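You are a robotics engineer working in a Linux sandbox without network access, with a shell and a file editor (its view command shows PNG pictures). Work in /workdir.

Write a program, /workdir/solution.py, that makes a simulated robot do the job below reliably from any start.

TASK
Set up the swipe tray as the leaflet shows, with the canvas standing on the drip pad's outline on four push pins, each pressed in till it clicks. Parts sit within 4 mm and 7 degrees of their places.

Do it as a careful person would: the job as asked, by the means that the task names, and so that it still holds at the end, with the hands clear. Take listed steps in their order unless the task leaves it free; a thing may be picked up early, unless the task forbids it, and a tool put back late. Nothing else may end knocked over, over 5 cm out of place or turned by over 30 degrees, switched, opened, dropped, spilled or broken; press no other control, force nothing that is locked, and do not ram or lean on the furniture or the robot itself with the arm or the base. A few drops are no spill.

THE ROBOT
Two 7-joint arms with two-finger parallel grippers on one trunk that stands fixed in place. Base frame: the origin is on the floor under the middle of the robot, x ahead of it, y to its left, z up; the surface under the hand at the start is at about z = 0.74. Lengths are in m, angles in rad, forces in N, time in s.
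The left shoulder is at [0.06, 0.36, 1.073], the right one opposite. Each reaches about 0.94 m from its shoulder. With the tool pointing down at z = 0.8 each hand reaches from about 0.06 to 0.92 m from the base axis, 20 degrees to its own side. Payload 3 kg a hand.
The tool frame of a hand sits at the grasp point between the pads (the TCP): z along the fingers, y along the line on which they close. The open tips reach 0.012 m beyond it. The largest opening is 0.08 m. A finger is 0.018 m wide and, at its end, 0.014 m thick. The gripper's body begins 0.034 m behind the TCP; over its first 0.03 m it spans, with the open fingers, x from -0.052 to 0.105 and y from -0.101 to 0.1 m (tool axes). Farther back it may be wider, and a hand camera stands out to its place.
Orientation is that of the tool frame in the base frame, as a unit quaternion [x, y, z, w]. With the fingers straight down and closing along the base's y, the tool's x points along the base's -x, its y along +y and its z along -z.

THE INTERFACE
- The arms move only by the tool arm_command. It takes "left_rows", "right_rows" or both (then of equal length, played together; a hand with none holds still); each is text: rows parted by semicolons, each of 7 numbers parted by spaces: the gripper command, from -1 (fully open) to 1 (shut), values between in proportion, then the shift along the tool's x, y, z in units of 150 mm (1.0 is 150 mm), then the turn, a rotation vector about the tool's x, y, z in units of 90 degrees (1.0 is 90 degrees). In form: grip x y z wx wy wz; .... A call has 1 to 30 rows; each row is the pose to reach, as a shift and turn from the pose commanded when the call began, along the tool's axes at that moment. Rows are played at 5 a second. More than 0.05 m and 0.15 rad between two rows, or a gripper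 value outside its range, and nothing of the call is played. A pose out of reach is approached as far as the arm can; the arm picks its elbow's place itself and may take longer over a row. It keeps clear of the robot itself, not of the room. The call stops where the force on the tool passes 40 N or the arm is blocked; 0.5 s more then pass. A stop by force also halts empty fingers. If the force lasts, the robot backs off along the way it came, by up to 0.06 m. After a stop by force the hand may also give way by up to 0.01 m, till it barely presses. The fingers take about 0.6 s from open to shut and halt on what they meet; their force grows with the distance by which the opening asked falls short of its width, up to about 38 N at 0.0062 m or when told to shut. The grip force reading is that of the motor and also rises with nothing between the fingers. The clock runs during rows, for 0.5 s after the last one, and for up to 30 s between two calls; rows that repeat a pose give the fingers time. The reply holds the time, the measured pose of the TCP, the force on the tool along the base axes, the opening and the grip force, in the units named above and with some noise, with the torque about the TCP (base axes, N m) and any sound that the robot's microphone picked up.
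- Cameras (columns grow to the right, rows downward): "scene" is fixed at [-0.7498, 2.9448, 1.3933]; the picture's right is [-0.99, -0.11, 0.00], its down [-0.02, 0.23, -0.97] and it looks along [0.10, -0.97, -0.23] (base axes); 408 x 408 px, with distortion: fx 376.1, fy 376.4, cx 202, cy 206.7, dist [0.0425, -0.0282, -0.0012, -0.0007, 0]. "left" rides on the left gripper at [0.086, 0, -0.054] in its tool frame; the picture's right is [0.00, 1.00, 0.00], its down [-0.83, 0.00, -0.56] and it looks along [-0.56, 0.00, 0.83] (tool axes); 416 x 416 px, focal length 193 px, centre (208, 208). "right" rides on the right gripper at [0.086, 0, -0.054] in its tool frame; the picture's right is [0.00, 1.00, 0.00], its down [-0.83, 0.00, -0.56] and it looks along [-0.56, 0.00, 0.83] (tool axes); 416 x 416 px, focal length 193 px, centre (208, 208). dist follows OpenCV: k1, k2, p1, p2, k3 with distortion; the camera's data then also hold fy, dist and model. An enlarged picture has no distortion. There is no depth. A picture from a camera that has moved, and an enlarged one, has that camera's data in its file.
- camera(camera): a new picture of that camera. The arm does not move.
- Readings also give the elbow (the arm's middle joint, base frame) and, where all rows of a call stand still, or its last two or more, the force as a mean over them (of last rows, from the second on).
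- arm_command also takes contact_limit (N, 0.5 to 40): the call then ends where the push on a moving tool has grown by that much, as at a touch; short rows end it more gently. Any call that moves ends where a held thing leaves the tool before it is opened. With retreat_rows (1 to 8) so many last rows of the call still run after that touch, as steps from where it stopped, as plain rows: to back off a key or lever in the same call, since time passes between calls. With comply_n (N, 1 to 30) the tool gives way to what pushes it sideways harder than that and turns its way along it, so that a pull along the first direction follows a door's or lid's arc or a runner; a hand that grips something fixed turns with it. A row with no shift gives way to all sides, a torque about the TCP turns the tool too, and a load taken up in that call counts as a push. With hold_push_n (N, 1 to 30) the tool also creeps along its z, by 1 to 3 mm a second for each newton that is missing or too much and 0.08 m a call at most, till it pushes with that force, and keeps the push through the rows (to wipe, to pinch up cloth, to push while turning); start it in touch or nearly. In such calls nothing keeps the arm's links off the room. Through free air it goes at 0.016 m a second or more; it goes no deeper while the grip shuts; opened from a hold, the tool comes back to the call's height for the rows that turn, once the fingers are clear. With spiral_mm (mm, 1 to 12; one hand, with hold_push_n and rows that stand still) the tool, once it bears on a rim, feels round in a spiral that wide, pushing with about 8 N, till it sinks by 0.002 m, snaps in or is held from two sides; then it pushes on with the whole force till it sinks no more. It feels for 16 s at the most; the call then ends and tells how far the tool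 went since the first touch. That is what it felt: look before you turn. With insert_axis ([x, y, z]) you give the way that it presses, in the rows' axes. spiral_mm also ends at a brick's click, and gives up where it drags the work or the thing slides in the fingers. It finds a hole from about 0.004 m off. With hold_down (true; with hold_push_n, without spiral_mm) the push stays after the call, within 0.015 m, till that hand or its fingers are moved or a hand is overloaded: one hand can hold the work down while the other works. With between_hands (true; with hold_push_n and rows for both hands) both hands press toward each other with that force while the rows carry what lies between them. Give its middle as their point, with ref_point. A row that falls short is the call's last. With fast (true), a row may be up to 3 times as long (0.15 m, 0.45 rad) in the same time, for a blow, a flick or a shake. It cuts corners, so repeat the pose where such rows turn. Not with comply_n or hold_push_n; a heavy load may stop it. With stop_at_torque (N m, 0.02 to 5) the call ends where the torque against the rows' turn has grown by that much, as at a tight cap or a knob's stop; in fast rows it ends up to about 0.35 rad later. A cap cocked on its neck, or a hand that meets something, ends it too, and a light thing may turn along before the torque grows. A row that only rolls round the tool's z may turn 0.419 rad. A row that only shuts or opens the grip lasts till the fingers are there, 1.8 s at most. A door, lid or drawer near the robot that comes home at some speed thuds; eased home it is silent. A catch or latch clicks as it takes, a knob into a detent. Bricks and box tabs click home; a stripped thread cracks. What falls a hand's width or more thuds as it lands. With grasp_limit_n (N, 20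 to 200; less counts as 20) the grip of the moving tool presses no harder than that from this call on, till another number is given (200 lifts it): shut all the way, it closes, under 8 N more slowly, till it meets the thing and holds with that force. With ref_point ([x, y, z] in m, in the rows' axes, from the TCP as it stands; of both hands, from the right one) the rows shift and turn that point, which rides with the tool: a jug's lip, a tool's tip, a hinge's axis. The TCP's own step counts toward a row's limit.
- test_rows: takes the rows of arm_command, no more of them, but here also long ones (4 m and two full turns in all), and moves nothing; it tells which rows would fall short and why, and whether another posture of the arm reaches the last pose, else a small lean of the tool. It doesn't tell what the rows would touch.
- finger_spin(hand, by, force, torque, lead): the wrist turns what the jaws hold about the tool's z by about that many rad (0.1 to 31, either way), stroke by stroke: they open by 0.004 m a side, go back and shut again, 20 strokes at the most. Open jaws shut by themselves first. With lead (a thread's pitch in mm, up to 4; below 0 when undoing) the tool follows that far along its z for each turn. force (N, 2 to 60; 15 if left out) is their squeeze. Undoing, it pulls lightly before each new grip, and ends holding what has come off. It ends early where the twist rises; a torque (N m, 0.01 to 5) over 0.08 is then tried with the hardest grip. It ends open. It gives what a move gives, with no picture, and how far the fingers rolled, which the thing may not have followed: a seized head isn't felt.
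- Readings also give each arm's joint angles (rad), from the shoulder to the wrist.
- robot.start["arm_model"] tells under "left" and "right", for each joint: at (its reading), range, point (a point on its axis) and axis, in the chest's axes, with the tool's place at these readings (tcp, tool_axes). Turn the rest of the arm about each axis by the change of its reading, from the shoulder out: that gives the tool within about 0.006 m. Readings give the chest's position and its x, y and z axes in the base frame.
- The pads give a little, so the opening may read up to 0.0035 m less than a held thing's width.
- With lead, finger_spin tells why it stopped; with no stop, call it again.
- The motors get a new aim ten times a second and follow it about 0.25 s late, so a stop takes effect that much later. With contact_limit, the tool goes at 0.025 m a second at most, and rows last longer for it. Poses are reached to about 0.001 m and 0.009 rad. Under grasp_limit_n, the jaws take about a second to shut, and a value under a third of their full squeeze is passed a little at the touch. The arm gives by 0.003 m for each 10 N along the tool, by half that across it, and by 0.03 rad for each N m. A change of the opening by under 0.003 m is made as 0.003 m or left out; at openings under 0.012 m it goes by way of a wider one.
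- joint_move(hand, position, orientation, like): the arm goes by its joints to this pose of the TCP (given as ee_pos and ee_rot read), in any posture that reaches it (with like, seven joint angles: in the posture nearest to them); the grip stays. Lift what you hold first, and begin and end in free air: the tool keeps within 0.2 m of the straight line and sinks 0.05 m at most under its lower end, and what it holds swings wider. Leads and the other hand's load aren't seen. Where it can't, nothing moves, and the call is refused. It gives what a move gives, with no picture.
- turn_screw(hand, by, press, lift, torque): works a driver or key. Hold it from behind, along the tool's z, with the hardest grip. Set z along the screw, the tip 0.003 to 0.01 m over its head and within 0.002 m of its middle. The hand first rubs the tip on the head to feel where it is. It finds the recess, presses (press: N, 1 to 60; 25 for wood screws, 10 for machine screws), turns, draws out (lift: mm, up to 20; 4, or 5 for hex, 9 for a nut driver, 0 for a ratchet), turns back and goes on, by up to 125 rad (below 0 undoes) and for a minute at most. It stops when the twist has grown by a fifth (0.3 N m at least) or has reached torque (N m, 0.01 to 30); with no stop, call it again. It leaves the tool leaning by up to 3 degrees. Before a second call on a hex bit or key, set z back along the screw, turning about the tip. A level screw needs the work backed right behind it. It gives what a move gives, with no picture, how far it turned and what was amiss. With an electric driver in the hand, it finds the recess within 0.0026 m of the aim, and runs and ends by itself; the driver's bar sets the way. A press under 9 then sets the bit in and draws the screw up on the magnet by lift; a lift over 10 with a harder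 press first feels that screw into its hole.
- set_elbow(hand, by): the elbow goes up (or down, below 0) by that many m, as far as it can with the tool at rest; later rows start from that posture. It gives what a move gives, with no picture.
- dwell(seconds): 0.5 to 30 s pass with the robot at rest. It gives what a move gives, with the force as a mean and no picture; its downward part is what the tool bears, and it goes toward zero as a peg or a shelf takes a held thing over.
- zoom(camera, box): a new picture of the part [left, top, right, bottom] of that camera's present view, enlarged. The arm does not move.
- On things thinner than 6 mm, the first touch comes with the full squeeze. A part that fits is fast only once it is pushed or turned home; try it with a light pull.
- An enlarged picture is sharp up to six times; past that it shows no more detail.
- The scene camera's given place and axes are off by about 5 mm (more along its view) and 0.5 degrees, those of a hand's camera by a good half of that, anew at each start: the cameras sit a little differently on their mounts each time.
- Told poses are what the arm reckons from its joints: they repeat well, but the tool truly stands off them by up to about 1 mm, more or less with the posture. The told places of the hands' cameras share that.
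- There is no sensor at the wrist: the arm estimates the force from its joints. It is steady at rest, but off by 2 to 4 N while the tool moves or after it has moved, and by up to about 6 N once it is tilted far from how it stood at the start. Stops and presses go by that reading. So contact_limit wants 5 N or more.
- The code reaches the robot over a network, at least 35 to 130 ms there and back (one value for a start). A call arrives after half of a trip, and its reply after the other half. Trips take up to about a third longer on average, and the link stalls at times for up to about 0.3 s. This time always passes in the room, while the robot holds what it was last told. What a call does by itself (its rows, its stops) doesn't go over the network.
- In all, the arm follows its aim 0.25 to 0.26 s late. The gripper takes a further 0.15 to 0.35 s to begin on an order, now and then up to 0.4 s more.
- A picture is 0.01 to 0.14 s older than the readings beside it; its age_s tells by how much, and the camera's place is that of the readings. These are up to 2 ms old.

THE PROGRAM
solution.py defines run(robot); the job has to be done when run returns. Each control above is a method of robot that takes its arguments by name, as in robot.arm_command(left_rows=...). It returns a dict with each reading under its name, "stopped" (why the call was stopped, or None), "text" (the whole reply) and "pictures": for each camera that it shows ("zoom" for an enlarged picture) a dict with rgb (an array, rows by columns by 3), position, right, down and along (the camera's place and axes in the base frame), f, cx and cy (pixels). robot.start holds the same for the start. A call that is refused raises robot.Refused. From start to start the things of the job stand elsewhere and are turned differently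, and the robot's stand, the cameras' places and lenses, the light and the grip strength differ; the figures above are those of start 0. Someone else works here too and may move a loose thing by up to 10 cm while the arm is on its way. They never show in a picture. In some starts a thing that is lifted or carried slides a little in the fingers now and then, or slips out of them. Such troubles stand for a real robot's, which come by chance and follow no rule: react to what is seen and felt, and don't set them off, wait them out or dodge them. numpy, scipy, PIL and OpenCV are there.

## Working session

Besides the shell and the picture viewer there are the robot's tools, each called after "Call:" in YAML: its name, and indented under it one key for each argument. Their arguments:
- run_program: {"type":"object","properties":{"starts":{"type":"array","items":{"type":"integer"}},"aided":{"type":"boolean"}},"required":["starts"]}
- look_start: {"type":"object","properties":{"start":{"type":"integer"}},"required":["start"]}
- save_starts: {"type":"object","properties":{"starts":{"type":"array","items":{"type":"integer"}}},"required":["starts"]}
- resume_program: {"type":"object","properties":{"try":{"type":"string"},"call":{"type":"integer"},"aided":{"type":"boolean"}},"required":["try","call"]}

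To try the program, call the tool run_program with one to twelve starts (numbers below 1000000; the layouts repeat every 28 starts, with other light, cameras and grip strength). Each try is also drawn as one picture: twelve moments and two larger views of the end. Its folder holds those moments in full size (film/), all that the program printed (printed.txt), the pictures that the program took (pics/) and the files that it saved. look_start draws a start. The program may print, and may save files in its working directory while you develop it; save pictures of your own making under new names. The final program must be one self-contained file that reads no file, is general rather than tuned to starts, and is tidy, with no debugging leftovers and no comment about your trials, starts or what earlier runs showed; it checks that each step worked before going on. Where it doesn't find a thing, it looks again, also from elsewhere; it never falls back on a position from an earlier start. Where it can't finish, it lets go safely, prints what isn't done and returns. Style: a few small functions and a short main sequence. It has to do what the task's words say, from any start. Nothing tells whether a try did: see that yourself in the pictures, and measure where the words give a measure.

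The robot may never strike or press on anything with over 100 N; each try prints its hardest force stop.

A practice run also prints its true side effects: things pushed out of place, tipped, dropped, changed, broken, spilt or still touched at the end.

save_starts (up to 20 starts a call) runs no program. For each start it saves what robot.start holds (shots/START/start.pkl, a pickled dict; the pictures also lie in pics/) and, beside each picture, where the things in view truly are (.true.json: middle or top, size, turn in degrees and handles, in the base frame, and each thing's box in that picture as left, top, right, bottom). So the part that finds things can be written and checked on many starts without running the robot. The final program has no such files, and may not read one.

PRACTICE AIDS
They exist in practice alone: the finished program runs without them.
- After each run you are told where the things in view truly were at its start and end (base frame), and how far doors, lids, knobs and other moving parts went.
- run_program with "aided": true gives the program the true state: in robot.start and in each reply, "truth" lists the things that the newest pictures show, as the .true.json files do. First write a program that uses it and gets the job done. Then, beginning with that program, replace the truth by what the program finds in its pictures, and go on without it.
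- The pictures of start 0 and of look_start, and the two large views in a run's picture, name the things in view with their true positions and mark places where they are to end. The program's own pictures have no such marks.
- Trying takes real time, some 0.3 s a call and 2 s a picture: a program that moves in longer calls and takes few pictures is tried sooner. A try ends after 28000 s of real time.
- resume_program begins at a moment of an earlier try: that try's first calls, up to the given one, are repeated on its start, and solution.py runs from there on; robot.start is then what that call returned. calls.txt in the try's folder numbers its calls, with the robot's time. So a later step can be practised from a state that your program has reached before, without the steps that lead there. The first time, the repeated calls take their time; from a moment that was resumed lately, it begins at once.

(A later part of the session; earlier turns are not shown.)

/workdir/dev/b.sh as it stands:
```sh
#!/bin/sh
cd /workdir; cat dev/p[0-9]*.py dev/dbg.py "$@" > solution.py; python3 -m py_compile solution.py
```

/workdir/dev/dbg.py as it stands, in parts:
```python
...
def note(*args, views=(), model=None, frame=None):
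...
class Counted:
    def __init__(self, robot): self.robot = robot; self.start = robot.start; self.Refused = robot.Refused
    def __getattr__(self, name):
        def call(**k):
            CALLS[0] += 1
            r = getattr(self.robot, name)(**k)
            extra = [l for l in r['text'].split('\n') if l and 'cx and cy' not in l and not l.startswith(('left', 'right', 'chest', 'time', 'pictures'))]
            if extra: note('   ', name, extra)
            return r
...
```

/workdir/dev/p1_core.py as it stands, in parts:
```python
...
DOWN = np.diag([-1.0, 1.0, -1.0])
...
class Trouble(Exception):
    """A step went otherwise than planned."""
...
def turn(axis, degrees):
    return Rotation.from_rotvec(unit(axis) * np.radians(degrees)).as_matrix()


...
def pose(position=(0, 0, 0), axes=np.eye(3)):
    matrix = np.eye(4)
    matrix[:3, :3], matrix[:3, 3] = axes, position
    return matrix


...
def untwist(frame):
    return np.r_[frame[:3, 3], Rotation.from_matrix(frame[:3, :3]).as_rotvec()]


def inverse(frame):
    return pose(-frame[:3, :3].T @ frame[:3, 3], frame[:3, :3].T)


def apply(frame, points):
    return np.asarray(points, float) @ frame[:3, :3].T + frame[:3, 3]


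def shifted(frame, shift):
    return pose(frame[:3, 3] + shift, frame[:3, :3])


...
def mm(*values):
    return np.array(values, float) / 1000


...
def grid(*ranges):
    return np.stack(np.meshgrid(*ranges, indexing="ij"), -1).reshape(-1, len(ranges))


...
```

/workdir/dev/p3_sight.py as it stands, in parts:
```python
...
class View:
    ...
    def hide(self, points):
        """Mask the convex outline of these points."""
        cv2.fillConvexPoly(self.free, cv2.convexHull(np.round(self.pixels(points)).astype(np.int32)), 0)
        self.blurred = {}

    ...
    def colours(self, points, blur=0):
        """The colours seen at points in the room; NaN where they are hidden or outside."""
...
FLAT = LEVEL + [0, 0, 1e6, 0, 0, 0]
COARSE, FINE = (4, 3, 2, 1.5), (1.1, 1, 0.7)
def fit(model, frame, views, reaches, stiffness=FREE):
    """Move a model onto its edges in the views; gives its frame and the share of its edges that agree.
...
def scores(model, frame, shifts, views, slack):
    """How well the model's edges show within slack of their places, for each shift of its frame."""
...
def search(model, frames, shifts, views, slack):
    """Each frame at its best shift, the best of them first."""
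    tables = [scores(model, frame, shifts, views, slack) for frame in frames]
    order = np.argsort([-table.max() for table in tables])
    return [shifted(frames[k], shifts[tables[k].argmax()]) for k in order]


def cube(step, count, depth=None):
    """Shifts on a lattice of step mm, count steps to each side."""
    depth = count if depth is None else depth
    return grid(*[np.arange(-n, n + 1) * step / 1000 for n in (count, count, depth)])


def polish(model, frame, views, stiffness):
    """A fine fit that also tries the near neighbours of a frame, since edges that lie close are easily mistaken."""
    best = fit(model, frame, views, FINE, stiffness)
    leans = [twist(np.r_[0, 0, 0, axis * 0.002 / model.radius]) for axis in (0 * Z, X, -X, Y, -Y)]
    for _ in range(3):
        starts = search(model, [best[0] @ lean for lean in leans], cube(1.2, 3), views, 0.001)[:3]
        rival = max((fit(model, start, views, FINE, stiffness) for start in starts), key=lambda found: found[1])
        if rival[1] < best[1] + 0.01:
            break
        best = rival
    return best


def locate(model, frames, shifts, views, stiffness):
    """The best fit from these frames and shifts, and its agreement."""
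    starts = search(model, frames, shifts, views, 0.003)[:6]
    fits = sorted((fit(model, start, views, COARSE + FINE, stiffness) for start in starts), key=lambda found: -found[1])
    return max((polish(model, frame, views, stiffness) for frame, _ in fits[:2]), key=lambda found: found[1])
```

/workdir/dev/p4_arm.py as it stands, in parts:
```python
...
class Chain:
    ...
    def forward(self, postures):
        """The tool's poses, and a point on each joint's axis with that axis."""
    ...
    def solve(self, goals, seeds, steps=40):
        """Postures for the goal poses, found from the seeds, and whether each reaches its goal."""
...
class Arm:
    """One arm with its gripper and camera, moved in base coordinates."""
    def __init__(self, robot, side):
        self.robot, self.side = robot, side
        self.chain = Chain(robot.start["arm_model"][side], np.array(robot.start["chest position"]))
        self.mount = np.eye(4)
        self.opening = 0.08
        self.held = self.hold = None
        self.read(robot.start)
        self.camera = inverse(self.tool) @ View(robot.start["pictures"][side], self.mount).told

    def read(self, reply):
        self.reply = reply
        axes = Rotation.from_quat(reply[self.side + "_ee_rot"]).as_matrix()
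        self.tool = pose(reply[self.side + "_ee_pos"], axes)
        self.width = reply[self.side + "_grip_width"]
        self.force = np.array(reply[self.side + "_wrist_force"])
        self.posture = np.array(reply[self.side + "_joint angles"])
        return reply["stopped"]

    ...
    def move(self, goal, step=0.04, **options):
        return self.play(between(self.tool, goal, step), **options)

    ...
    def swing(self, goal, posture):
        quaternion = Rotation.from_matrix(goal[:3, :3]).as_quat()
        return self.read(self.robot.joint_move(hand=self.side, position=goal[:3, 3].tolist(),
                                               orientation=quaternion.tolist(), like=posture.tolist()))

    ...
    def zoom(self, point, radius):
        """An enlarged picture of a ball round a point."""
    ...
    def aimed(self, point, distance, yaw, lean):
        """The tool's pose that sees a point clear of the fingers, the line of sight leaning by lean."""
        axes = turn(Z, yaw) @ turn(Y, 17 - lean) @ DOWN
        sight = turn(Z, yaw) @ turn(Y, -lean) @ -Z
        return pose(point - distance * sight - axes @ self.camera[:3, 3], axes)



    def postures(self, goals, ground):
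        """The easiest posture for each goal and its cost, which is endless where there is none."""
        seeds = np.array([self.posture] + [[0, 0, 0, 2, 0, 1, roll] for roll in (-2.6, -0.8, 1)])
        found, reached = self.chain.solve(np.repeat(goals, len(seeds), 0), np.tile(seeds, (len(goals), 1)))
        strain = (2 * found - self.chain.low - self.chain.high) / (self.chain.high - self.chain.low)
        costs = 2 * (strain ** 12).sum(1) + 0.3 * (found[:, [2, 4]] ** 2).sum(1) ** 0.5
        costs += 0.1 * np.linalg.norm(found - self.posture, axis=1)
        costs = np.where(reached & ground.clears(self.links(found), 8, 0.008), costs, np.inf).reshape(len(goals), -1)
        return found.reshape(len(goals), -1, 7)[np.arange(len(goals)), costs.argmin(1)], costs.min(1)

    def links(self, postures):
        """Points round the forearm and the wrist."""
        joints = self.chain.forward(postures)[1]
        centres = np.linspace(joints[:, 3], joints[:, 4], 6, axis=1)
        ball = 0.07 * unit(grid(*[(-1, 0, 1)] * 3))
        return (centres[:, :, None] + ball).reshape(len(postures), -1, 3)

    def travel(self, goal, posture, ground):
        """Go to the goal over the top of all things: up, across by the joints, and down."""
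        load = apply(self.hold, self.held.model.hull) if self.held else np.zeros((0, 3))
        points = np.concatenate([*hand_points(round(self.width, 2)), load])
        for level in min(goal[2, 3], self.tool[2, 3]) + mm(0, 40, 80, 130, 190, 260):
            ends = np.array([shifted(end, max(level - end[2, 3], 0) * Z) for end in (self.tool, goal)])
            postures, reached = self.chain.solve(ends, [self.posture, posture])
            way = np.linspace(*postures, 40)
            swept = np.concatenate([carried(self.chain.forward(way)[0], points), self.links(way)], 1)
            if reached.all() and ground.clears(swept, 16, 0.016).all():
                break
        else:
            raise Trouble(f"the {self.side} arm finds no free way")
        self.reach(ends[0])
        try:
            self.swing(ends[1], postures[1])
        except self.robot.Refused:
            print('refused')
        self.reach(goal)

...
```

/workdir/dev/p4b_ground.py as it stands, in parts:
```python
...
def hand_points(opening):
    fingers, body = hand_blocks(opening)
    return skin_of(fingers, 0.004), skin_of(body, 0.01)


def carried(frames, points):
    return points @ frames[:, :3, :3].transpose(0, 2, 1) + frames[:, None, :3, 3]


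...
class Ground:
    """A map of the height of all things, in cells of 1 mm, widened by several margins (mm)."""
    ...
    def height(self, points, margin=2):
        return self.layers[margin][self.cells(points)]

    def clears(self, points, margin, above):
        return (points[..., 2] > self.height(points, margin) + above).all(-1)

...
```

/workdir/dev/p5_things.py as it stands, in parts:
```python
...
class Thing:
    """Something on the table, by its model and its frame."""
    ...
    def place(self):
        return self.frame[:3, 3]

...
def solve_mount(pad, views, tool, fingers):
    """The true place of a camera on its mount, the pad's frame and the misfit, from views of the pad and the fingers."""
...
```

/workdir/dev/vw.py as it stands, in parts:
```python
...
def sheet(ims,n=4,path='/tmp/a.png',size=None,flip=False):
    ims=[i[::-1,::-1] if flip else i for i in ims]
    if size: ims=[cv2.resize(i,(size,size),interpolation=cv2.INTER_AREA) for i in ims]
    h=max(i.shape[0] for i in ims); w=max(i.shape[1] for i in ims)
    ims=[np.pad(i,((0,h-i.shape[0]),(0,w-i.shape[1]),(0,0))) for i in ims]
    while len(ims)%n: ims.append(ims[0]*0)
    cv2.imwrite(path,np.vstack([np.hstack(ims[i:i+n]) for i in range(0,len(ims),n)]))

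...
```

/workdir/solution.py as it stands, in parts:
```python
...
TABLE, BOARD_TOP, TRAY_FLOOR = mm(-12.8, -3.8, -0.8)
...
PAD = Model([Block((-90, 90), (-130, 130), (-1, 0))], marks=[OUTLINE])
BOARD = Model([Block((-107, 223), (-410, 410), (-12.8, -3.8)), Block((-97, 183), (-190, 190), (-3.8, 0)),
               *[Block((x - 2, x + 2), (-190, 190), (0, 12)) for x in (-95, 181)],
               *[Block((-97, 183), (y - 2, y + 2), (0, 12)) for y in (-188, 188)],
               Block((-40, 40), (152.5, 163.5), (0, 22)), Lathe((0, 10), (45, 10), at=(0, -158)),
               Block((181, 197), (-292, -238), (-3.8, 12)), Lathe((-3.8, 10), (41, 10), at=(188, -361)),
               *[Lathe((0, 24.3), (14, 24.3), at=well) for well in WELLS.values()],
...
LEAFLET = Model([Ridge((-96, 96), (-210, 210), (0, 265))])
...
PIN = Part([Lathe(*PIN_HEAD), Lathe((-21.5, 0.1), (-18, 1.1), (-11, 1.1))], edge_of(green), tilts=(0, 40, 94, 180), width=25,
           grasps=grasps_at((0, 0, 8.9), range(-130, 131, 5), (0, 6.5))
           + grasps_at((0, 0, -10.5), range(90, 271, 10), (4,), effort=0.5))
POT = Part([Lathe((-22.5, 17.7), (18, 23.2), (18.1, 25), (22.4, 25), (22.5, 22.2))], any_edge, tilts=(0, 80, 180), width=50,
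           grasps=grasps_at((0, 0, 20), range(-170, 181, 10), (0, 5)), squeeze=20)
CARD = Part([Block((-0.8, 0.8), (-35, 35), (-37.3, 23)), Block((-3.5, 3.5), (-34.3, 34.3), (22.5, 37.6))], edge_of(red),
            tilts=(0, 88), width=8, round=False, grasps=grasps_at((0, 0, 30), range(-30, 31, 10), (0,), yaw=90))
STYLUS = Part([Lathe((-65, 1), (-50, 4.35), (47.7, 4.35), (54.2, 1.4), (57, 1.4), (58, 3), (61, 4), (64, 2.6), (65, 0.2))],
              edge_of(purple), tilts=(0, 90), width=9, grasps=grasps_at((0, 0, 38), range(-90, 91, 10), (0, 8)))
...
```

```bash
cd /workdir; cat > dev/p6_scene.py <<'E'


# ---------------------------------------------------------------- finding things

STANDPOINTS = ((0, 5), (-60, 25), (50, 25), (-20, 35), (-100, 20))
KINDS = {"pin": (PIN, 1), "pot": (POT, -1), "card": (CARD, -1), "stylus": (STYLUS, -1)}


class Scene:
    """The two arms and what is known of the table: the board, fixtures, loose parts and parts that are set."""

    def __init__(self, robot):
        self.arms = self.left, self.right = Arm(robot, "left"), Arm(robot, "right")
        self.board = Thing("board", BOARD, pose((0.48, 0, 0.753)))
        self.fixtures, self.loose, self.set = [], [], []
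        self.pinned, self.spurned = (), []
        self.clutter = 0.27

    def at(self, x, y, z=0):
        return apply(self.board.frame, mm(x, y, z))

    def standing(self):
        return [thing for thing in self.loose + self.set if all(thing is not arm.held for arm in self.arms)]

    def ground(self, things=None):
        things = self.standing() if things is None else things
        limits = Thing("limits", LIMITS, self.board.frame)
        return Ground([self.board, limits, *self.fixtures, *things], self.at(0, 0, TABLE)[2] + self.clutter)

    def arms_for(self, point):
        """Both arms, the nearer one first."""
        return self.arms if apply(inverse(self.board.frame), point)[1] > -0.1 else self.arms[::-1]

    def other(self, arm):
        return self.right if arm is self.left else self.left

    def park(self, arm):
        goal = pose((0.32, self.board.place[1] + 0.53 * arm.sign, 1.12), DOWN)
        if np.linalg.norm(arm.tool[:3, 3] - goal[:3, 3]) > 0.11:
            arm.go([goal], self.ground())

    def use(self, arm):
        """Make way for an arm; gives the ground for it to move over."""
        self.park(self.other(arm))
        return self.ground()

    def mask(self, view, but=None):
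        for thing in self.standing() + [arm.held for arm in self.arms if arm.held]:
            if thing is not but:
                view.hide(apply(thing.frame, thing.model.hull))
        return view


def glance(scene, arm, point, radius, distance, standpoint):
    """A picture of a place from a standpoint (yaw, lean), or from the nearest that the arm can take."""
    offers = grid((0, -20, 20, -45, 45), (0, 12)) + standpoint
    goals = [arm.aimed(point, distance, arm.sign * yaw, lean) for yaw, lean in offers]
    arm.go(goals, scene.use(arm), np.abs(offers - standpoint).sum(1) / 10)
    return arm.zoom(point, radius)


def board_in(scene, view):
    """Measure the board's place in a view; what lies on it has gone along. Tells whether it was seen."""
    old, reaches = scene.board.frame, (8, 5, 3, 2, 1.5)
    frame, agreement = fit(BOARD, old, [view], reaches, FLAT)
    if agreement < 0.42:
        starts = search(BOARD, turned(old, range(-15, 16, 3)), cube(8, 20, 0), [view], 0.006)[:4]
        frame, agreement = best_of(fit(BOARD, start, [view], reaches, FLAT) for start in starts)
    note('board', frame, agreement, frame[:3, 3] - old[:3, 3], views=[view] if agreement < 0.5 else (), model=BOARD)
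    if agreement < 0.35:
        return False
    if np.abs(untwist(inverse(old) @ frame) * [1, 1, 1, 0, 0, 0.25]).max() > 0.004:
        for thing in scene.standing():
            if apply(thing.frame, thing.model.hull)[:, 2].min() > scene.at(0, 0, TABLE + 5)[2]:
                thing.frame = frame @ inverse(old) @ thing.frame
    scene.board.frame = frame
    return True


def find_board(scene, arm):
    for standpoint in STANDPOINTS:
        if board_in(scene, glance(scene, arm, scene.at(50, 0), 0.35, 0.5, standpoint)):
            return
    raise Trouble("the swipe board is not to be seen")


def find_leaflets(scene):
    """Put the leaflets that stand behind the board on the map."""
    for standpoint in ((0, 35), (-20, 35), (15, 40)):
        view = glance(scene, scene.left, scene.at(380, 200, 80), 1, 0.56, standpoint)
        frames = [turned(pose(scene.at(x, y, TABLE)), range(-20, 21, 2)) for x, y in ((380, 0), (530, 500))]
        fits = [best_of(fit(LEAFLET, start, [view], (12, 8, 6, 5), FLAT)
                        for start in search(LEAFLET, options, cube(8, 20, 0), [view], 0.008)) for options in frames]
        for frame, agreement in fits: note('leaflet', frame, agreement, views=[view], model=LEAFLET)
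        scene.fixtures = [Thing("leaflet", LEAFLET, frame) for frame, agreement in fits if agreement > 0.4]
        if fits[0][1] > 0.45:
            scene.clutter = 0.13
            return
    raise Trouble("the leaflet is not to be seen")


def calibrate(scene, arm):
    """Find how an arm's camera sits on its mount, and the exact place of the pad."""
    for yaw in (0, 20, -20):
        views = [glance(scene, arm, scene.board.place, 0.15, distance, (yaw + by, lean))
                 for distance, by, lean in ((0.36, 0, 0), (0.3, -70, 38), (0.3, 50, 33))]
        arm.go([pose(scene.at(0, 0, 160), turn(Y, 40) @ DOWN)], scene.ground([]))
        fingers = arm.zoom(arm.tool[:3, 3], 0.06)
        fingers.free[:] = 1
        mount, pad, misfit = solve_mount(scene.board.frame, views, arm.tool, fingers)
        note('cal', untwist(mount), pad, misfit * 1000, views=views + [fingers], model=PAD)
        if misfit < 0.0012:
            arm.mount, scene.board.frame = mount, pad
            return
    raise Trouble(f"the {arm.side} camera could not be set by the pad")


def sightings(scene, model, views, centre, count):
    """Frames at which a model shows in the views of a zone, with their agreement."""
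    floor, slack = scene.ground([]), max(0.004, model.radius / 16)
    depths = [model.depth(attitude) for attitude in model.attitudes]
    found = []
    for tile in centre + cube(110, 2, 0):
        spots = tile + cube(1250 * slack, int(0.044 / slack), 0)
        spots[:, 2] = floor.height(spots) - scene.clutter
        if model.tint:
            tints = [model.tint(view.colours(spots + np.mean(depths) * Z, 1)) for view in views]
            spots = spots[np.sum(np.array(tints) > 0.2, 0) >= 2]
        for attitude, depth in zip(model.attitudes, depths) if len(spots) else ():
            frame = shifted(attitude, spots.mean(0) + depth * Z)
            table = scores(model, frame, spots - spots.mean(0), views, slack)
            found += [(table[k], shifted(attitude, spots[k] + depth * Z)) for k in np.argsort(-table)[:20]]
    found.sort(key=lambda entry: -entry[0])
    fits = []
    while found and len(fits) < count:
        near = [np.linalg.norm(frame[:3, 3] - found[0][1][:3, 3]) < 0.9 * model.radius for _, frame in found]
        starts = [frame for (_, frame), close in zip(found, near) if close][:12]
        fits.append(best_of(fit(model, start, views, (6, 4, 3, 2), model.stiffness) for start in starts))
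        found = [entry for entry, close in zip(found, near) if not close]
    return sorted(fits, key=lambda entry: -entry[1])
E
python3 - <<'E'
p='/workdir/dev/p3_sight.py'; s=open(p).read()
s=s.replace('''def polish(model''','''def turned(frame, yaws):
    return [pose(frame[:3, 3], turn(Z, yaw) @ frame[:3, :3]) for yaw in yaws]


def best_of(fits):
    return max(fits, key=lambda found: found[1])


def polish(model''')
s=s.replace("rival = max((fit(model, start, views, FINE, stiffness) for start in starts), key=lambda found: found[1])","rival = best_of(fit(model, start, views, FINE, stiffness) for start in starts)")
s=s.replace("return max((polish(model, frame, views, stiffness) for frame, _ in fits[:2]), key=lambda found: found[1])","return best_of(polish(model, frame, views, stiffness) for frame, _ in fits[:2])")
if not s.endswith("\n\n\n"): s=s.rstrip("\n")+"\n"
s="\n\n"+s.lstrip("\n"); open(p,'w').write(s)
p='/workdir/dev/p2_shapes.py'; s=open(p).read(); open(p,'w').write("\n\n"+s.strip("\n")+"\n")
p='/workdir/dev/p1_core.py'; s=open(p).read(); open(p,'w').write(s.strip("\n")+"\n")
p='/workdir/dev/p4_arm.py'; s=open(p).read()
s="\n\n"+s.lstrip("\n")
s=s.replace('''        self.robot, self.side = robot, side
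''','''        self.robot, self.side, self.sign = robot, side, 1 if side == "left" else -1
''')
s=s.replace('''        self.held = self.hold = None
''','''        self.held = self.hold = None
        self.clicked = False
''')
s=s.replace('''        self.reply = reply
''','''        self.clicked |= "snap" in reply["text"] or "click" in reply["text"]
''')
s=s.replace('''        return reply["stopped"]''','''        if self.held:
            self.held.frame = self.tool @ self.hold
        return reply["stopped"]''')
s=s.replace('''axes)



    def postures''','''axes)

    def postures''')
i=s.index('    def travel(')
s=s[:i]+'''    def go(self, goals, ground, efforts=0):
        """Travel to the handiest of the goals."""
        postures, costs = self.postures(np.array(goals), ground)
        costs = costs + efforts
        if not np.isfinite(costs.min()):
            raise Trouble(f"the {self.side} arm does not reach that far")
        self.travel(goals[costs.argmin()], postures[costs.argmin()], ground)

    def travel(self, goal, posture, ground):
        """Go to the goal over the top of all things: up, across by the joints, and down."""
        load = apply(self.hold, self.held.model.hull) if self.held else np.zeros((0, 3))
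        points = np.concatenate([*hand_points(round(self.width, 2)), load])
        for level in min(goal[2, 3], self.tool[2, 3]) + mm(0, 40, 80, 130, 190, 260, 340):
            ends = np.array([shifted(end, max(level - end[2, 3], 0) * Z) for end in (self.tool, goal)])
            postures, reached = self.chain.solve(ends, [self.posture, posture])
            way = np.linspace(*postures, 40)
            swept = np.concatenate([carried(self.chain.forward(way)[0], points), self.links(way)], 1)
            if reached.all() and ground.clears(swept, 16, 0.016).all():
                break
        else:
            raise Trouble(f"the {self.side} arm finds no free way")
        self.reach(ends[0])
        try:
            self.swing(ends[1], postures[1])
        except self.robot.Refused:
            self.reach(ends[1])
        self.reach(goal)

    def misses(self, goal, metres, radians):
        off = untwist(inverse(self.tool) @ goal)
        return np.linalg.norm(off[:3]) > metres or np.linalg.norm(off[3:]) > radians

    def reach(self, goal, **options):
        """Move straight to the goal, which has to be reached."""
        for _ in range(2):
            if self.misses(goal, 0.002, 0.015) and self.move(goal, **options):
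                break
        if self.misses(goal, 0.003, 0.04):
            raise Trouble(f"the {self.side} hand was held up")
'''
open(p,'w').write(s)
E
cat > dev/t3.py <<'E'

def run(robot):
    robot=Counted(robot); t=time.time()
    scene=Scene(robot)
    try:
        find_board(scene,scene.left); find_leaflets(scene)
        for arm in scene.arms:
            calibrate(scene,arm)
            note('time',time.time()-t)
            vs=[glance(scene,arm,scene.at(75,300*arm.sign),0.3,0.46,s) for s in STANDPOINTS[:3]]
            note('survey',arm.side,scene.board.frame,views=vs)
    except Trouble as e: note('TROUBLE',e)
    pickle.dump(dict(fix=[f.frame for f in scene.fixtures],board=scene.board.frame,truth=robot.TRUTH),open('o.pkl','wb'))
E
python3 - <<'E'
p='/workdir/dev/dbg.py'; s=open(p).read()
s=s.replace("self.Refused = robot.Refused","self.Refused = robot.Refused; self.TRUTH = [robot.start.get('truth')]")
s=s.replace("            r = getattr(self.robot, name)(**k)\n","""            try: r = getattr(self.robot, name)(**k)
            except self.Refused as e:
                note('   REFUSED', name, str(e)[:200]); raise
            if r.get('truth') and r.get('pictures'): self.TRUTH.append(r['truth'])
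""")
open(p,'w').write(s)
E
python3 -c "
import pickle; s=pickle.load(open('/workdir/shots/0/start.pkl','rb')); print(s.keys()); print(s['text'][:300])"; grep -h "^c[0-9]* *  " runs/014*/log.txt | sort -k3 | cut -c1-200 | awk '{$1="";print}' | sort | uniq -c | sort -rn | head; dev/b.sh dev/t3.py
```

```text
dict_keys(['stopped', 'text', 'time', 'left_ee_pos', 'left_ee_rot', 'left_wrist_force', 'left_wrist_torque', 'left_grip_width', 'left_gripper_force', 'left_joint angles', 'left_elbow', 'right_ee_pos', 'right_ee_rot', 'right_wrist_force', 'right_wrist_torque', 'right_grip_width', 'right_gripper_force', 'right_joint angles', 'right_elbow', 'chest position', 'chest axes', 'pictures', 'arm_model'])
time: 0.0
left_ee_pos: [0.5406, 0.3151, 1.0285]
left_ee_rot: [0.001, 1.0, 0.0, 0.001]
left_wrist_force: [0.0, 0.0, 0.0]
left_wrist_torque: [0.0, 0.0, 0.0]
left_grip_width: 0.0801
left_gripper_force: 0.0
left_joint angles: [0.03, -0.143, 0.063, 2.349, 0.01, 0.934, 0.084]
left_elbow: [0.096, 0.3541, 1
      4  arm_command ["stopped in row 5 (left hand): the force on the tool changed by as much as was asked; the commanded pose now lies on the row's line, as far along as the tool got"]
      1  pushed stopped in row 5 (left hand): the force on the tool changed by as much as was asked; the commanded pose now lies on the row's line, as far along as the tool got [0.3, 0.4, -6.2] [1.0, 0.
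      1  pushed stopped in row 5 (left hand): the force on the tool changed by as much as was asked; the commanded pose now lies on the row's line, as far along as the tool got [0.1, 0.1, -6.7] [-0.8, -
      1  pushed stopped in row 5 (left hand): the force on the tool changed by as much as was asked; the commanded pose now lies on the row's line, as far along as the tool got [-0.6, 0.2, -6.3] [1.2, 1
      1  pushed stopped in row 5 (left hand): the force on the tool changed by as much as was asked; the commanded pose now lies on the row's line, as far along as the tool got [-0.6, -0.0, -6.1] [0.6,
      1  pushed None [-0.6, -0.0, -6.6] [1.5, -0.9, -5.4]
      1  pushed None [-0.5, -0.4, -6.3] [2.2, -1.5, -6.7]
      1  pushed None [-0.2, 0.0, -6.8] [3.6, -0.5, -7.6]
      1  arm_command ['heard: snap']
```

Call:
run_program:
  starts: [29,33,36,42,50,51,45,52]
  aided: true

```text
start 29: the program ran to its end; ended at 15 s after 11 calls; force stops 0; side effects: none; picture: runs/015_start29/film.png
truly, at the start (base frame, m): small blank canvas middle [0.387, 0.26, 0.757], turned -76.0 degrees; white paint pot middle [0.293, -0.519, 0.762], turned 129.0 degrees; copper paint pot middle [0.405, -0.345, 0.771], turned -90.0 degrees; teal paint pot middle [0.51, -0.419, 0.771], turned 140.0 degrees; navy paint pot middle [0.321, -0.335, 0.771], turned 22.0 degrees; umber paint pot middle [0.413, -0.457, 0.771], turned 25.0 degrees; yellow paint pot middle [0.516, -0.54, 0.761], turned -176.0 degrees; swipe card middle [0.567, -0.35, 0.787], turned 0.0 degrees; dotting stylus middle [0.564, -0.446, 0.814], turned -90.0 degrees; giant push pin middle [0.609, 0.352, 0.756], turned 61.0 degrees; giant push pin middle [0.545, 0.243, 0.768], turned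 -90.0 degrees; giant push pin middle [0.662, 0.154, 0.752], turned 118.0 degrees; giant push pin middle [0.508, 0.365, 0.756], turned 116.0 degrees; swipe tray leaflet middle [0.76, -0.135, 0.873], turned -87.0 degrees; swipe tray middle [0.42, -0.085, 0.773], turned -90.0 degrees; swipe board middle [0.435, -0.085, 0.767], turned -90.0 degrees
truly, at the end (base frame, m): small blank canvas middle [0.387, 0.26, 0.757], turned -76.0 degrees; white paint pot middle [0.293, -0.519, 0.762], turned 129.0 degrees; copper paint pot middle [0.405, -0.345, 0.771], turned -90.0 degrees; teal paint pot middle [0.51, -0.419, 0.771], turned 140.0 degrees; navy paint pot middle [0.321, -0.335, 0.771], turned 22.0 degrees; umber paint pot middle [0.413, -0.457, 0.771], turned 25.0 degrees; yellow paint pot middle [0.516, -0.54, 0.761], turned -176.0 degrees; swipe card middle [0.567, -0.35, 0.787], turned 0.0 degrees; dotting stylus middle [0.564, -0.446, 0.814], turned -90.0 degrees; giant push pin middle [0.609, 0.352, 0.756], turned 61.0 degrees; giant push pin middle [0.545, 0.243, 0.768], turned -90.0 degrees; giant push pin middle [0.662, 0.154, 0.752], turned 118.0 degrees; giant push pin middle [0.508, 0.365, 0.756], turned 116.0 degrees; swipe tray middle [0.42, -0.085, 0.773], turned -90.0 degrees; swipe board middle [0.435, -0.085, 0.767], turned -90.0 degrees; swipe tray leaflet middle [0.76, -0.135, 0.873], turned -87.0 degrees

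start 33: the program ran to its end; ended at 68 s after 40 calls; force stops 0; side effects: none; picture: runs/015_start33/film.png
truly, at the start (base frame, m): small blank canvas middle [0.488, 0.456, 0.757], turned -60.0 degrees; white paint pot middle [0.675, -0.342, 0.762], turned 175.0 degrees; copper paint pot middle [0.505, -0.145, 0.771], turned -90.0 degrees; teal paint pot middle [0.574, -0.276, 0.771], turned 31.0 degrees; navy paint pot middle [0.405, -0.155, 0.771], turned -155.0 degrees; umber paint pot middle [0.492, -0.275, 0.771], turned -23.0 degrees; yellow paint pot middle [0.396, -0.251, 0.771], turned -91.0 degrees; swipe card middle [0.667, -0.15, 0.787], turned 0.0 degrees; dotting stylus middle [0.664, -0.246, 0.814], turned -90.0 degrees; giant push pin middle [0.685, 0.391, 0.761], turned 35.0 degrees; giant push pin middle [0.646, 0.54, 0.754], turned 64.0 degrees; giant push pin middle [0.759, 0.529, 0.752], turned -118.0 degrees; giant push pin middle [0.692, 0.274, 0.761], turned -176.0 degrees; swipe tray middle [0.52, 0.115, 0.773], turned -90.0 degrees; swipe board middle [0.535, 0.115, 0.767], turned -90.0 degrees
truly, at the end (base frame, m): small blank canvas middle [0.488, 0.456, 0.757], turned -60.0 degrees; white paint pot middle [0.675, -0.342, 0.762], turned 175.0 degrees; copper paint pot middle [0.505, -0.145, 0.771], turned -90.0 degrees; teal paint pot middle [0.574, -0.276, 0.771], turned 31.0 degrees; navy paint pot middle [0.405, -0.155, 0.771], turned -155.0 degrees; umber paint pot middle [0.492, -0.275, 0.771], turned -23.0 degrees; yellow paint pot middle [0.396, -0.251, 0.771], turned -91.0 degrees; swipe card middle [0.667, -0.15, 0.787], turned 0.0 degrees; dotting stylus middle [0.664, -0.246, 0.814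], turned -90.0 degrees; giant push pin middle [0.685, 0.391, 0.761], turned 35.0 degrees; giant push pin middle [0.646, 0.54, 0.754], turned 64.0 degrees; giant push pin middle [0.759, 0.529, 0.752], turned -118.0 degrees; giant push pin middle [0.692, 0.274, 0.761], turned -176.0 degrees; swipe tray middle [0.52, 0.115, 0.773], turned -90.0 degrees; swipe board middle [0.535, 0.115, 0.767], turned -90.0 degrees

start 36: the program ran to its end; ended at 62 s after 40 calls; force stops 0; side effects: none; picture: runs/015_start36/film.png
truly, at the start (base frame, m): small blank canvas middle [0.56, 0.288, 0.757], turned -169.0 degrees; white paint pot middle [0.69, -0.295, 0.771], turned -90.0 degrees; copper paint pot middle [0.592, -0.337, 0.771], turned 169.0 degrees; teal paint pot middle [0.69, -0.432, 0.771], turned -91.0 degrees; navy paint pot middle [0.49, -0.295, 0.771], turned -120.0 degrees; umber paint pot middle [0.609, -0.426, 0.771], turned -163.0 degrees; yellow paint pot middle [0.526, -0.496, 0.762], turned 157.0 degrees; swipe card middle [0.767, -0.3, 0.787], turned 0.0 degrees; dotting stylus middle [0.764, -0.396, 0.814], turned -90.0 degrees; giant push pin middle [0.745, 0.34, 0.768], turned -90.0 degrees; giant push pin middle [0.782, 0.243, 0.761], turned -169.0 degrees; giant push pin middle [0.81, 0.377, 0.754], turned 46.0 degrees; giant push pin middle [0.72, 0.236, 0.761], turned 158.0 degrees; swipe tray middle [0.62, -0.035, 0.773], turned -90.0 degrees; swipe board middle [0.635, -0.035, 0.767], turned -90.0 degrees
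truly, at the end (base frame, m): small blank canvas middle [0.56, 0.288, 0.757], turned -169.0 degrees; white paint pot middle [0.69, -0.295, 0.771], turned -90.0 degrees; copper paint pot middle [0.592, -0.337, 0.771], turned 169.0 degrees; teal paint pot middle [0.69, -0.432, 0.771], turned -91.0 degrees; navy paint pot middle [0.49, -0.295, 0.771], turned -120.0 degrees; umber paint pot middle [0.609, -0.426, 0.771], turned -163.0 degrees; yellow paint pot middle [0.526, -0.496, 0.762], turned 157.0 degrees; swipe card middle [0.767, -0.3, 0.787], turned 0.0 degrees; dotting stylus middle [0.764, -0.396, 0.814], turned -90.0 degrees; giant push pin middle [0.745, 0.34, 0.768], turned -90.0 degrees; giant push pin middle [0.782, 0.243, 0.761], turned -169.0 degrees; giant push pin middle [0.81, 0.377, 0.754], turned 46.0 degrees; giant push pin middle [0.72, 0.236, 0.761], turned 158.0 degrees; swipe tray middle [0.62, -0.035, 0.773], turned -90.0 degrees; swipe board middle [0.635, -0.035, 0.767], turned -90.0 degrees

start 42: the program ran to its end; ended at 67 s after 40 calls; force stops 0; side effects: none; picture: runs/015_start42/film.png
truly, at the start (base frame, m): small blank canvas middle [0.44, 0.42, 0.757], turned 0.0 degrees; white paint pot middle [0.466, -0.289, 0.771], turned 61.0 degrees; copper paint pot middle [0.471, -0.191, 0.771], turned 49.0 degrees; teal paint pot middle [0.609, -0.338, 0.762], turned 47.0 degrees; navy paint pot middle [0.323, -0.155, 0.771], turned 131.0 degrees; yellow paint pot middle [0.562, -0.172, 0.771], turned -89.0 degrees; swipe card middle [0.617, -0.15, 0.787], turned 0.0 degrees; dotting stylus middle [0.615, -0.246, 0.814], turned -90.0 degrees; giant push pin middle [0.586, 0.373, 0.761], turned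 -139.0 degrees; giant push pin middle [0.591, 0.572, 0.756], turned 60.0 degrees; giant push pin middle [0.57, 0.419, 0.761], turned 113.0 degrees; giant push pin middle [0.627, 0.342, 0.761], turned -136.0 degrees; swipe tray middle [0.47, 0.115, 0.773], turned -90.0 degrees; swipe board middle [0.485, 0.115, 0.767], turned -90.0 degrees; swipe tray leaflet middle [0.769, 0.108, 0.873], turned -91.0 degrees
truly, at the end (base frame, m): small blank canvas middle [0.44, 0.42, 0.757], turned 0.0 degrees; white paint pot middle [0.466, -0.289, 0.771], turned 61.0 degrees; copper paint pot middle [0.471, -0.191, 0.771], turned 49.0 degrees; teal paint pot middle [0.609, -0.338, 0.762], turned 47.0 degrees; navy paint pot middle [0.323, -0.155, 0.771], turned 131.0 degrees; umber paint pot middle [0.305, -0.308, 0.762], turned 91.0 degrees; yellow paint pot middle [0.562, -0.172, 0.771], turned -89.0 degrees; swipe card middle [0.617, -0.15, 0.787], turned 0.0 degrees; dotting stylus middle [0.615, -0.246, 0.814], turned -90.0 degrees; giant push pin middle [0.586, 0.373, 0.761], turned -139.0 degrees; giant push pin middle [0.591, 0.572, 0.756], turned 60.0 degrees; giant push pin middle [0.57, 0.419, 0.761], turned 113.0 degrees; giant push pin middle [0.627, 0.342, 0.761], turned -136.0 degrees; swipe tray middle [0.47, 0.115, 0.773], turned -90.0 degrees; swipe board middle [0.485, 0.115, 0.767], turned -90.0 degrees

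start 50: the program ran to its end; ended at 48 s after 29 calls; force stops 0; side effects: none; picture: runs/015_start50/film.png
truly, at the start (base frame, m): small blank canvas middle [0.546, 0.367, 0.757], turned 12.0 degrees; white paint pot middle [0.71, -0.184, 0.771], turned 144.0 degrees; copper paint pot middle [0.589, -0.186, 0.771], turned 0.0 degrees; teal paint pot middle [0.795, -0.392, 0.761], turned 178.0 degrees; navy paint pot middle [0.708, -0.319, 0.771], turned 64.0 degrees; umber paint pot middle [0.622, -0.274, 0.771], turned 12.0 degrees; yellow paint pot middle [0.482, -0.311, 0.771], turned 136.0 degrees; swipe card middle [0.767, -0.2, 0.787], turned 0.0 degrees; dotting stylus middle [0.764, -0.296, 0.814], turned -90.0 degrees; giant push pin middle [0.723, 0.336, 0.761], turned 73.0 degrees; giant push pin middle [0.723, 0.404, 0.761], turned -19.0 degrees; giant push pin middle [0.863, 0.272, 0.752], turned -164.0 degrees; giant push pin middle [0.815, 0.324, 0.756], turned -162.0 degrees; swipe tray middle [0.62, 0.065, 0.773], turned -90.0 degrees; swipe board middle [0.635, 0.065, 0.767], turned -90.0 degrees
truly, at the end (base frame, m): small blank canvas middle [0.546, 0.367, 0.757], turned 12.0 degrees; white paint pot middle [0.71, -0.184, 0.771], turned 144.0 degrees; copper paint pot middle [0.589, -0.186, 0.771], turned 0.0 degrees; teal paint pot middle [0.795, -0.392, 0.761], turned 178.0 degrees; navy paint pot middle [0.708, -0.319, 0.771], turned 64.0 degrees; umber paint pot middle [0.622, -0.274, 0.771], turned 12.0 degrees; yellow paint pot middle [0.482, -0.311, 0.771], turned 136.0 degrees; swipe card middle [0.767, -0.2, 0.787], turned 0.0 degrees; dotting stylus middle [0.764, -0.296, 0.814], turned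 -90.0 degrees; giant push pin middle [0.723, 0.336, 0.761], turned 73.0 degrees; giant push pin middle [0.723, 0.404, 0.761], turned -19.0 degrees; giant push pin middle [0.863, 0.272, 0.752], turned -164.0 degrees; giant push pin middle [0.815, 0.324, 0.756], turned -162.0 degrees; swipe tray middle [0.62, 0.065, 0.773], turned -90.0 degrees; swipe board middle [0.635, 0.065, 0.767], turned -90.0 degrees; swipe tray leaflet middle [0.94, -0.004, 0.873], turned -91.0 degrees

start 51: the program ran to its end; ended at 63 s after 39 calls; force stops 0; side effects: none; picture: runs/015_start51/film.png
truly, at the start (base frame, m): small blank canvas middle [0.39, 0.37, 0.757], turned 0.0 degrees; white paint pot middle [0.49, -0.195, 0.771], turned -90.0 degrees; copper paint pot middle [0.376, -0.206, 0.771], turned 160.0 degrees; teal paint pot middle [0.49, -0.29, 0.771], turned -90.0 degrees; navy paint pot middle [0.279, -0.193, 0.771], turned 54.0 degrees; umber paint pot middle [0.572, -0.393, 0.761], turned 166.0 degrees; swipe card middle [0.567, -0.2, 0.787], turned 0.0 degrees; dotting stylus middle [0.564, -0.296, 0.814], turned -90.0 degrees; giant push pin middle [0.632, 0.244, 0.753], turned 78.0 degrees; giant push pin middle [0.422, 0.49, 0.754], turned 123.0 degrees; giant push pin middle [0.516, 0.424, 0.761], turned 180.0 degrees; giant push pin middle [0.576, 0.333, 0.761], turned -58.0 degrees; swipe tray leaflet middle [0.766, 0.065, 0.873], turned -99.0 degrees; swipe tray middle [0.42, 0.065, 0.773], turned -90.0 degrees; swipe board middle [0.435, 0.065, 0.767], turned -90.0 degrees
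truly, at the end (base frame, m): small blank canvas middle [0.39, 0.37, 0.757], turned 0.0 degrees; white paint pot middle [0.49, -0.195, 0.771], turned -90.0 degrees; copper paint pot middle [0.376, -0.206, 0.771], turned 160.0 degrees; teal paint pot middle [0.49, -0.29, 0.771], turned -90.0 degrees; navy paint pot middle [0.279, -0.193, 0.771], turned 54.0 degrees; umber paint pot middle [0.572, -0.393, 0.761], turned 166.0 degrees; yellow paint pot middle [0.284, -0.297, 0.771], turned -135.0 degrees; swipe card middle [0.567, -0.2, 0.787], turned 0.0 degrees; dotting stylus middle [0.564, -0.296, 0.814], turned -90.0 degrees; giant push pin middle [0.632, 0.244, 0.753], turned 78.0 degrees; giant push pin middle [0.422, 0.49, 0.754], turned 123.0 degrees; giant push pin middle [0.516, 0.424, 0.761], turned 180.0 degrees; giant push pin middle [0.576, 0.333, 0.761], turned -58.0 degrees; swipe tray middle [0.42, 0.065, 0.773], turned -90.0 degrees; swipe board middle [0.435, 0.065, 0.767], turned -90.0 degrees

start 45: the program ran to its end; ended at 61 s after 41 calls; force stops 0; side effects: none; picture: runs/015_start45/film.png
truly, at the start (base frame, m): small blank canvas middle [0.54, 0.22, 0.757], turned 0.0 degrees; white paint pot middle [0.799, -0.36, 0.762], turned 73.0 degrees; copper paint pot middle [0.563, -0.353, 0.771], turned -19.0 degrees; teal paint pot middle [0.612, -0.431, 0.771], turned -84.0 degrees; navy paint pot middle [0.426, -0.344, 0.771], turned 21.0 degrees; umber paint pot middle [0.536, -0.544, 0.762], turned -178.0 degrees; yellow paint pot middle [0.441, -0.433, 0.771], turned -104.0 degrees; swipe card middle [0.717, -0.35, 0.787], turned 0.0 degrees; dotting stylus middle [0.715, -0.446, 0.814], turned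 -90.0 degrees; giant push pin middle [0.739, 0.007, 0.761], turned -33.0 degrees; giant push pin middle [0.72, 0.24, 0.761], turned 170.0 degrees; giant push pin middle [0.777, 0.181, 0.756], turned 17.0 degrees; giant push pin middle [0.555, 0.368, 0.756], turned 111.0 degrees; swipe tray middle [0.57, -0.085, 0.773], turned -90.0 degrees; swipe board middle [0.585, -0.085, 0.767], turned -90.0 degrees
truly, at the end (base frame, m): small blank canvas middle [0.54, 0.22, 0.757], turned 0.0 degrees; white paint pot middle [0.799, -0.36, 0.762], turned 73.0 degrees; copper paint pot middle [0.563, -0.353, 0.771], turned -19.0 degrees; teal paint pot middle [0.612, -0.431, 0.771], turned -84.0 degrees; navy paint pot middle [0.426, -0.344, 0.771], turned 21.0 degrees; umber paint pot middle [0.536, -0.544, 0.762], turned -178.0 degrees; yellow paint pot middle [0.441, -0.433, 0.771], turned -104.0 degrees; swipe card middle [0.717, -0.35, 0.787], turned 0.0 degrees; dotting stylus middle [0.715, -0.446, 0.814], turned -90.0 degrees; giant push pin middle [0.739, 0.007, 0.761], turned -33.0 degrees; giant push pin middle [0.72, 0.24, 0.761], turned 170.0 degrees; giant push pin middle [0.777, 0.181, 0.756], turned 17.0 degrees; giant push pin middle [0.555, 0.368, 0.756], turned 111.0 degrees; swipe tray middle [0.57, -0.085, 0.773], turned -90.0 degrees; swipe board middle [0.585, -0.085, 0.767], turned -90.0 degrees

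start 52: the program ran to its end; ended at 62 s after 40 calls; force stops 0; side effects: none; picture: runs/015_start52/film.png
truly, at the start (base frame, m): small blank canvas middle [0.482, 0.235, 0.757], turned 75.0 degrees; white paint pot middle [0.64, -0.345, 0.771], turned -90.0 degrees; copper paint pot middle [0.534, -0.404, 0.771], turned 75.0 degrees; teal paint pot middle [0.628, -0.467, 0.771], turned -121.0 degrees; navy paint pot middle [0.458, -0.322, 0.771], turned 21.0 degrees; umber paint pot middle [0.527, -0.544, 0.761], turned -172.0 degrees; yellow paint pot middle [0.433, -0.441, 0.771], turned -163.0 degrees; swipe card middle [0.717, -0.35, 0.787], turned 0.0 degrees; dotting stylus middle [0.714, -0.446, 0.814], turned -90.0 degrees; giant push pin middle [0.78, 0.255, 0.756], turned 8.0 degrees; giant push pin middle [0.685, 0.174, 0.761], turned 74.0 degrees; giant push pin middle [0.626, 0.241, 0.761], turned -136.0 degrees; giant push pin middle [0.73, 0.341, 0.752], turned 105.0 degrees; swipe tray middle [0.57, -0.085, 0.773], turned -90.0 degrees; swipe board middle [0.585, -0.085, 0.767], turned -90.0 degrees; swipe tray leaflet middle [0.88, -0.046, 0.873], turned -87.0 degrees
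truly, at the end (base frame, m): small blank canvas middle [0.482, 0.235, 0.757], turned 75.0 degrees; white paint pot middle [0.64, -0.345, 0.771], turned -90.0 degrees; copper paint pot middle [0.534, -0.404, 0.771], turned 75.0 degrees; teal paint pot middle [0.628, -0.467, 0.771], turned -121.0 degrees; navy paint pot middle [0.458, -0.322, 0.771], turned 21.0 degrees; umber paint pot middle [0.527, -0.544, 0.761], turned -172.0 degrees; yellow paint pot middle [0.433, -0.441, 0.771], turned -163.0 degrees; swipe card middle [0.717, -0.35, 0.787], turned 0.0 degrees; dotting stylus middle [0.714, -0.446, 0.814], turned -90.0 degrees; giant push pin middle [0.78, 0.255, 0.756], turned 8.0 degrees; giant push pin middle [0.685, 0.174, 0.761], turned 74.0 degrees; giant push pin middle [0.626, 0.241, 0.761], turned -136.0 degrees; giant push pin middle [0.73, 0.341, 0.752], turned 105.0 degrees; swipe tray middle [0.57, -0.085, 0.773], turned -90.0 degrees; swipe board middle [0.585, -0.085, 0.767], turned -90.0 degrees
```

```bash
cd /workdir; for n in 29 33 36 42 50 51 45 52; do echo "== $n"; cut -c1-170 runs/015_start$n/log.txt | grep -v "^c[0-9]* time\|survey"; done
```

```text
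== 29
c5 board [377.6 -86.4 753.0 | tilt 0.0 dir -18.3 yaw -0.1] 0.6445 [-102.4, -86.4, -0.0] 
c7 leaflet [760.4 -132.1 740.2 | tilt 0.0 dir 56.4 yaw 2.5] 0.5966 #0
c7 leaflet [924.3 428.3 740.2 | tilt 0.0 dir -28.2 yaw -0.3] 0.512 #1
c11 TROUBLE the left arm finds no free way 
== 33
c4 board [473.4 112.7 753.0 | tilt 0.0 dir 60.6 yaw 0.3] 0.6833 [-6.6, 112.7, 0.0] 
c7 leaflet [758.3 77.6 740.2 | tilt 0.0 dir 165.2 yaw 0.1] 0.5599 #0
c7 leaflet [1018.9 628.6 740.2 | tilt 0.0 dir -86.9 yaw 0.3] 0.6167 #1
c15 cal [-0.2, 1.7, 2.4, -1.2, 4.0, 5.1] [476.5 115.1 753.0 | tilt 0.0 dir 10.5 yaw 0.2] 0.1113 #2
c34 cal [3.6, -4.4, 1.9, -2.6, 5.3, 2.1] [477.3 114.0 752.5 | tilt 0.0 dir 50.6 yaw -0.1] 0.1472 #4
== 36
c4 board [572.2 -37.5 753.0 | tilt 0.0 dir 50.5 yaw -0.1] 0.6605 [92.2, -37.5, 0.0] 
c6 leaflet [960.7 27.3 740.2 | tilt 0.0 dir -21.1 yaw 7.4] 0.5493 #0
c6 leaflet [1172.0 459.3 740.2 | tilt 0.0 dir 158.8 yaw 0.0] 0.4031 #1
c16 cal [-1.9, 2.3, 3.5, -2.4, 8.7, -1.4] [576.9 -35.2 752.8 | tilt 0.0 dir 55.1 yaw 0.1] 0.1271 #2
c33 cal [2.3, 0.3, -0.9, -5.1, 1.2, -6.1] [577.0 -34.8 752.9 | tilt 0.0 dir 59.4 yaw -0.1] 0.1879 #4
== 42
c4 board [426.9 113.6 753.0 | tilt 0.0 dir -68.7 yaw 0.3] 0.6561 [-53.1, 113.6, 0.0] 
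c7 leaflet [770.3 107.2 740.2 | tilt 0.0 dir 102.2 yaw -1.0] 0.5939 #0
c7 leaflet [972.1 630.8 740.2 | tilt 0.0 dir -29.7 yaw 0.5] 0.4964 #1
c15 cal [3.7, -3.6, -1.6, -5.8, -7.8, 0.5] [426.6 114.5 752.7 | tilt 0.0 dir 2.7 yaw 0.1] 0.1823 #2
c34 cal [0.7, -1.1, -1.3, -1.4, -3.3, 4.3] [426.7 114.3 753.1 | tilt 0.0 dir 26.3 yaw -0.2] 0.1094 #4
== 50
c3 board [577.0 66.7 753.0 | tilt 0.0 dir -32.0 yaw 0.1] 0.7111 [97.0, 66.7, -0.0] 
c5 leaflet [942.4 1.6 740.2 | tilt 0.0 dir 135.9 yaw -0.6] 0.6192 #0
c5 leaflet [1126.1 582.3 740.2 | tilt 0.0 dir -71.0 yaw 0.2] 0.6114 #1
c14 cal [-2.3, 1.4, -1.8, -0.6, 1.1, 1.4] [577.5 64.8 752.9 | tilt 0.0 dir 79.0 yaw 0.0] 0.2374 #2
c29 TROUBLE the right arm finds no free way 
== 51
c5 board [377.8 65.1 753.0 | tilt 0.0 dir -143.3 yaw -0.1] 0.6908 [-102.2, 65.1, -0.0] 
c7 leaflet [711.1 77.1 740.2 | tilt 0.0 dir 36.6 yaw 13.1] 0.5346 #0
c7 leaflet [927.5 579.9 740.2 | tilt 0.0 dir -4.1 yaw -0.3] 0.6061 #1
c15 cal [-0.6, -0.5, -2.3, -3.0, -1.4, -0.8] [377.7 64.3 753.5 | tilt 0.0 dir 141.6 yaw -0.1] 0.08982 #2
c27    REFUSED joint_move it found no way there; nothing moved 
c33 cal [-0.5, -1.5, 4.1, -4.1, -1.2, -2.5] [377.4 64.1 753.0 | tilt 0.0 dir 109.0 yaw -0.2] 0.2301 #4
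== 45
c4 board [524.8 -81.3 753.0 | tilt 0.0 dir -67.1 yaw -0.1] 0.7573 [44.8, -81.3, 0.0] 
c6 leaflet [915.1 -75.6 740.2 | tilt 0.0 dir -71.3 yaw -9.7] 0.521 #0
c6 leaflet [1135.8 439.1 740.2 | tilt 0.0 dir 91.7 yaw -2.1] 0.4719 #1
c16    REFUSED joint_move it found no way there; nothing moved 
c19 cal [-1.5, -1.4, 1.6, -8.8, -0.3, -5.1] [527.8 -84.6 752.5 | tilt 0.0 dir -90.0 yaw 0.1] 0.187 #2
c34 cal [3.2, 1.1, 1.6, 0.2, -4.0, 7.0] [526.9 -84.5 753.2 | tilt 0.0 dir -90.9 yaw -0.0] 0.06142 #4
== 52
c5 board [530.4 -85.4 753.0 | tilt 0.0 dir -20.2 yaw 0.5] 0.7275 [50.4, -85.4, -0.0] 
c7 leaflet [894.9 -46.1 740.2 | tilt 0.0 dir -2.6 yaw 2.5] 0.4852 #0
c7 leaflet [1075.8 432.1 740.2 | tilt 0.0 dir -23.6 yaw 0.4] 0.6547 #1
c19 cal [1.8, -0.7, -3.2, 1.5, -0.1, 2.8] [527.3 -83.7 752.7 | tilt 0.0 dir -54.4 yaw 0.4] 0.1031 #2
c34 cal [-0.4, -3.1, 1.0, -3.4, -0.2, 5.2] [528.0 -85.2 753.3 | tilt 0.0 dir -73.5 yaw -0.1] 0.2376 #4
```

```bash
cd /workdir; cat > dev/sv.py <<'E'
from dev.vw import *
def data(run):
    d=glob.glob(f'runs/{run}*')[0]; o=pickle.load(open(d+'/o.pkl','rb'))
    S=Scene.__new__(Scene); S.arms=[]; S.board=Thing('b',BOARD,o['board']); S.fixtures=[Thing('l',LEAFLET,f) for f in o['fix']]; S.loose=[];S.set=[];S.clutter=0
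    V={}
    for f in sorted(glob.glob(d+'/v*.pkl')):
        e=pickle.load(open(f,'rb'))
        if e['args'][0]=='survey': V[e['args'][1]]=[mk(v) for v in e['views']]
        if e['args'][0]=='leaflet': V['wide']=[mk(v) for v in e['views']]
    T={}
    for tr in o['truth']:
        for t in tr or []: T[(t['name'],tuple(t['centre']))]=t
    return S,V,list(T.values())
RUNS=[f'015_start{n}' for n in (33,36,42,51,45,52,50)]
E
python3 - <<'E'
from dev.sv import *
ims=[]
for r in ('015_start33','015_start45'):
    S,V,T=data(r); ims+=[bgr(v) for v in V['left']+V['right']]
sheet(ims,3,flip=True)
E
```

```text
(no output)
```

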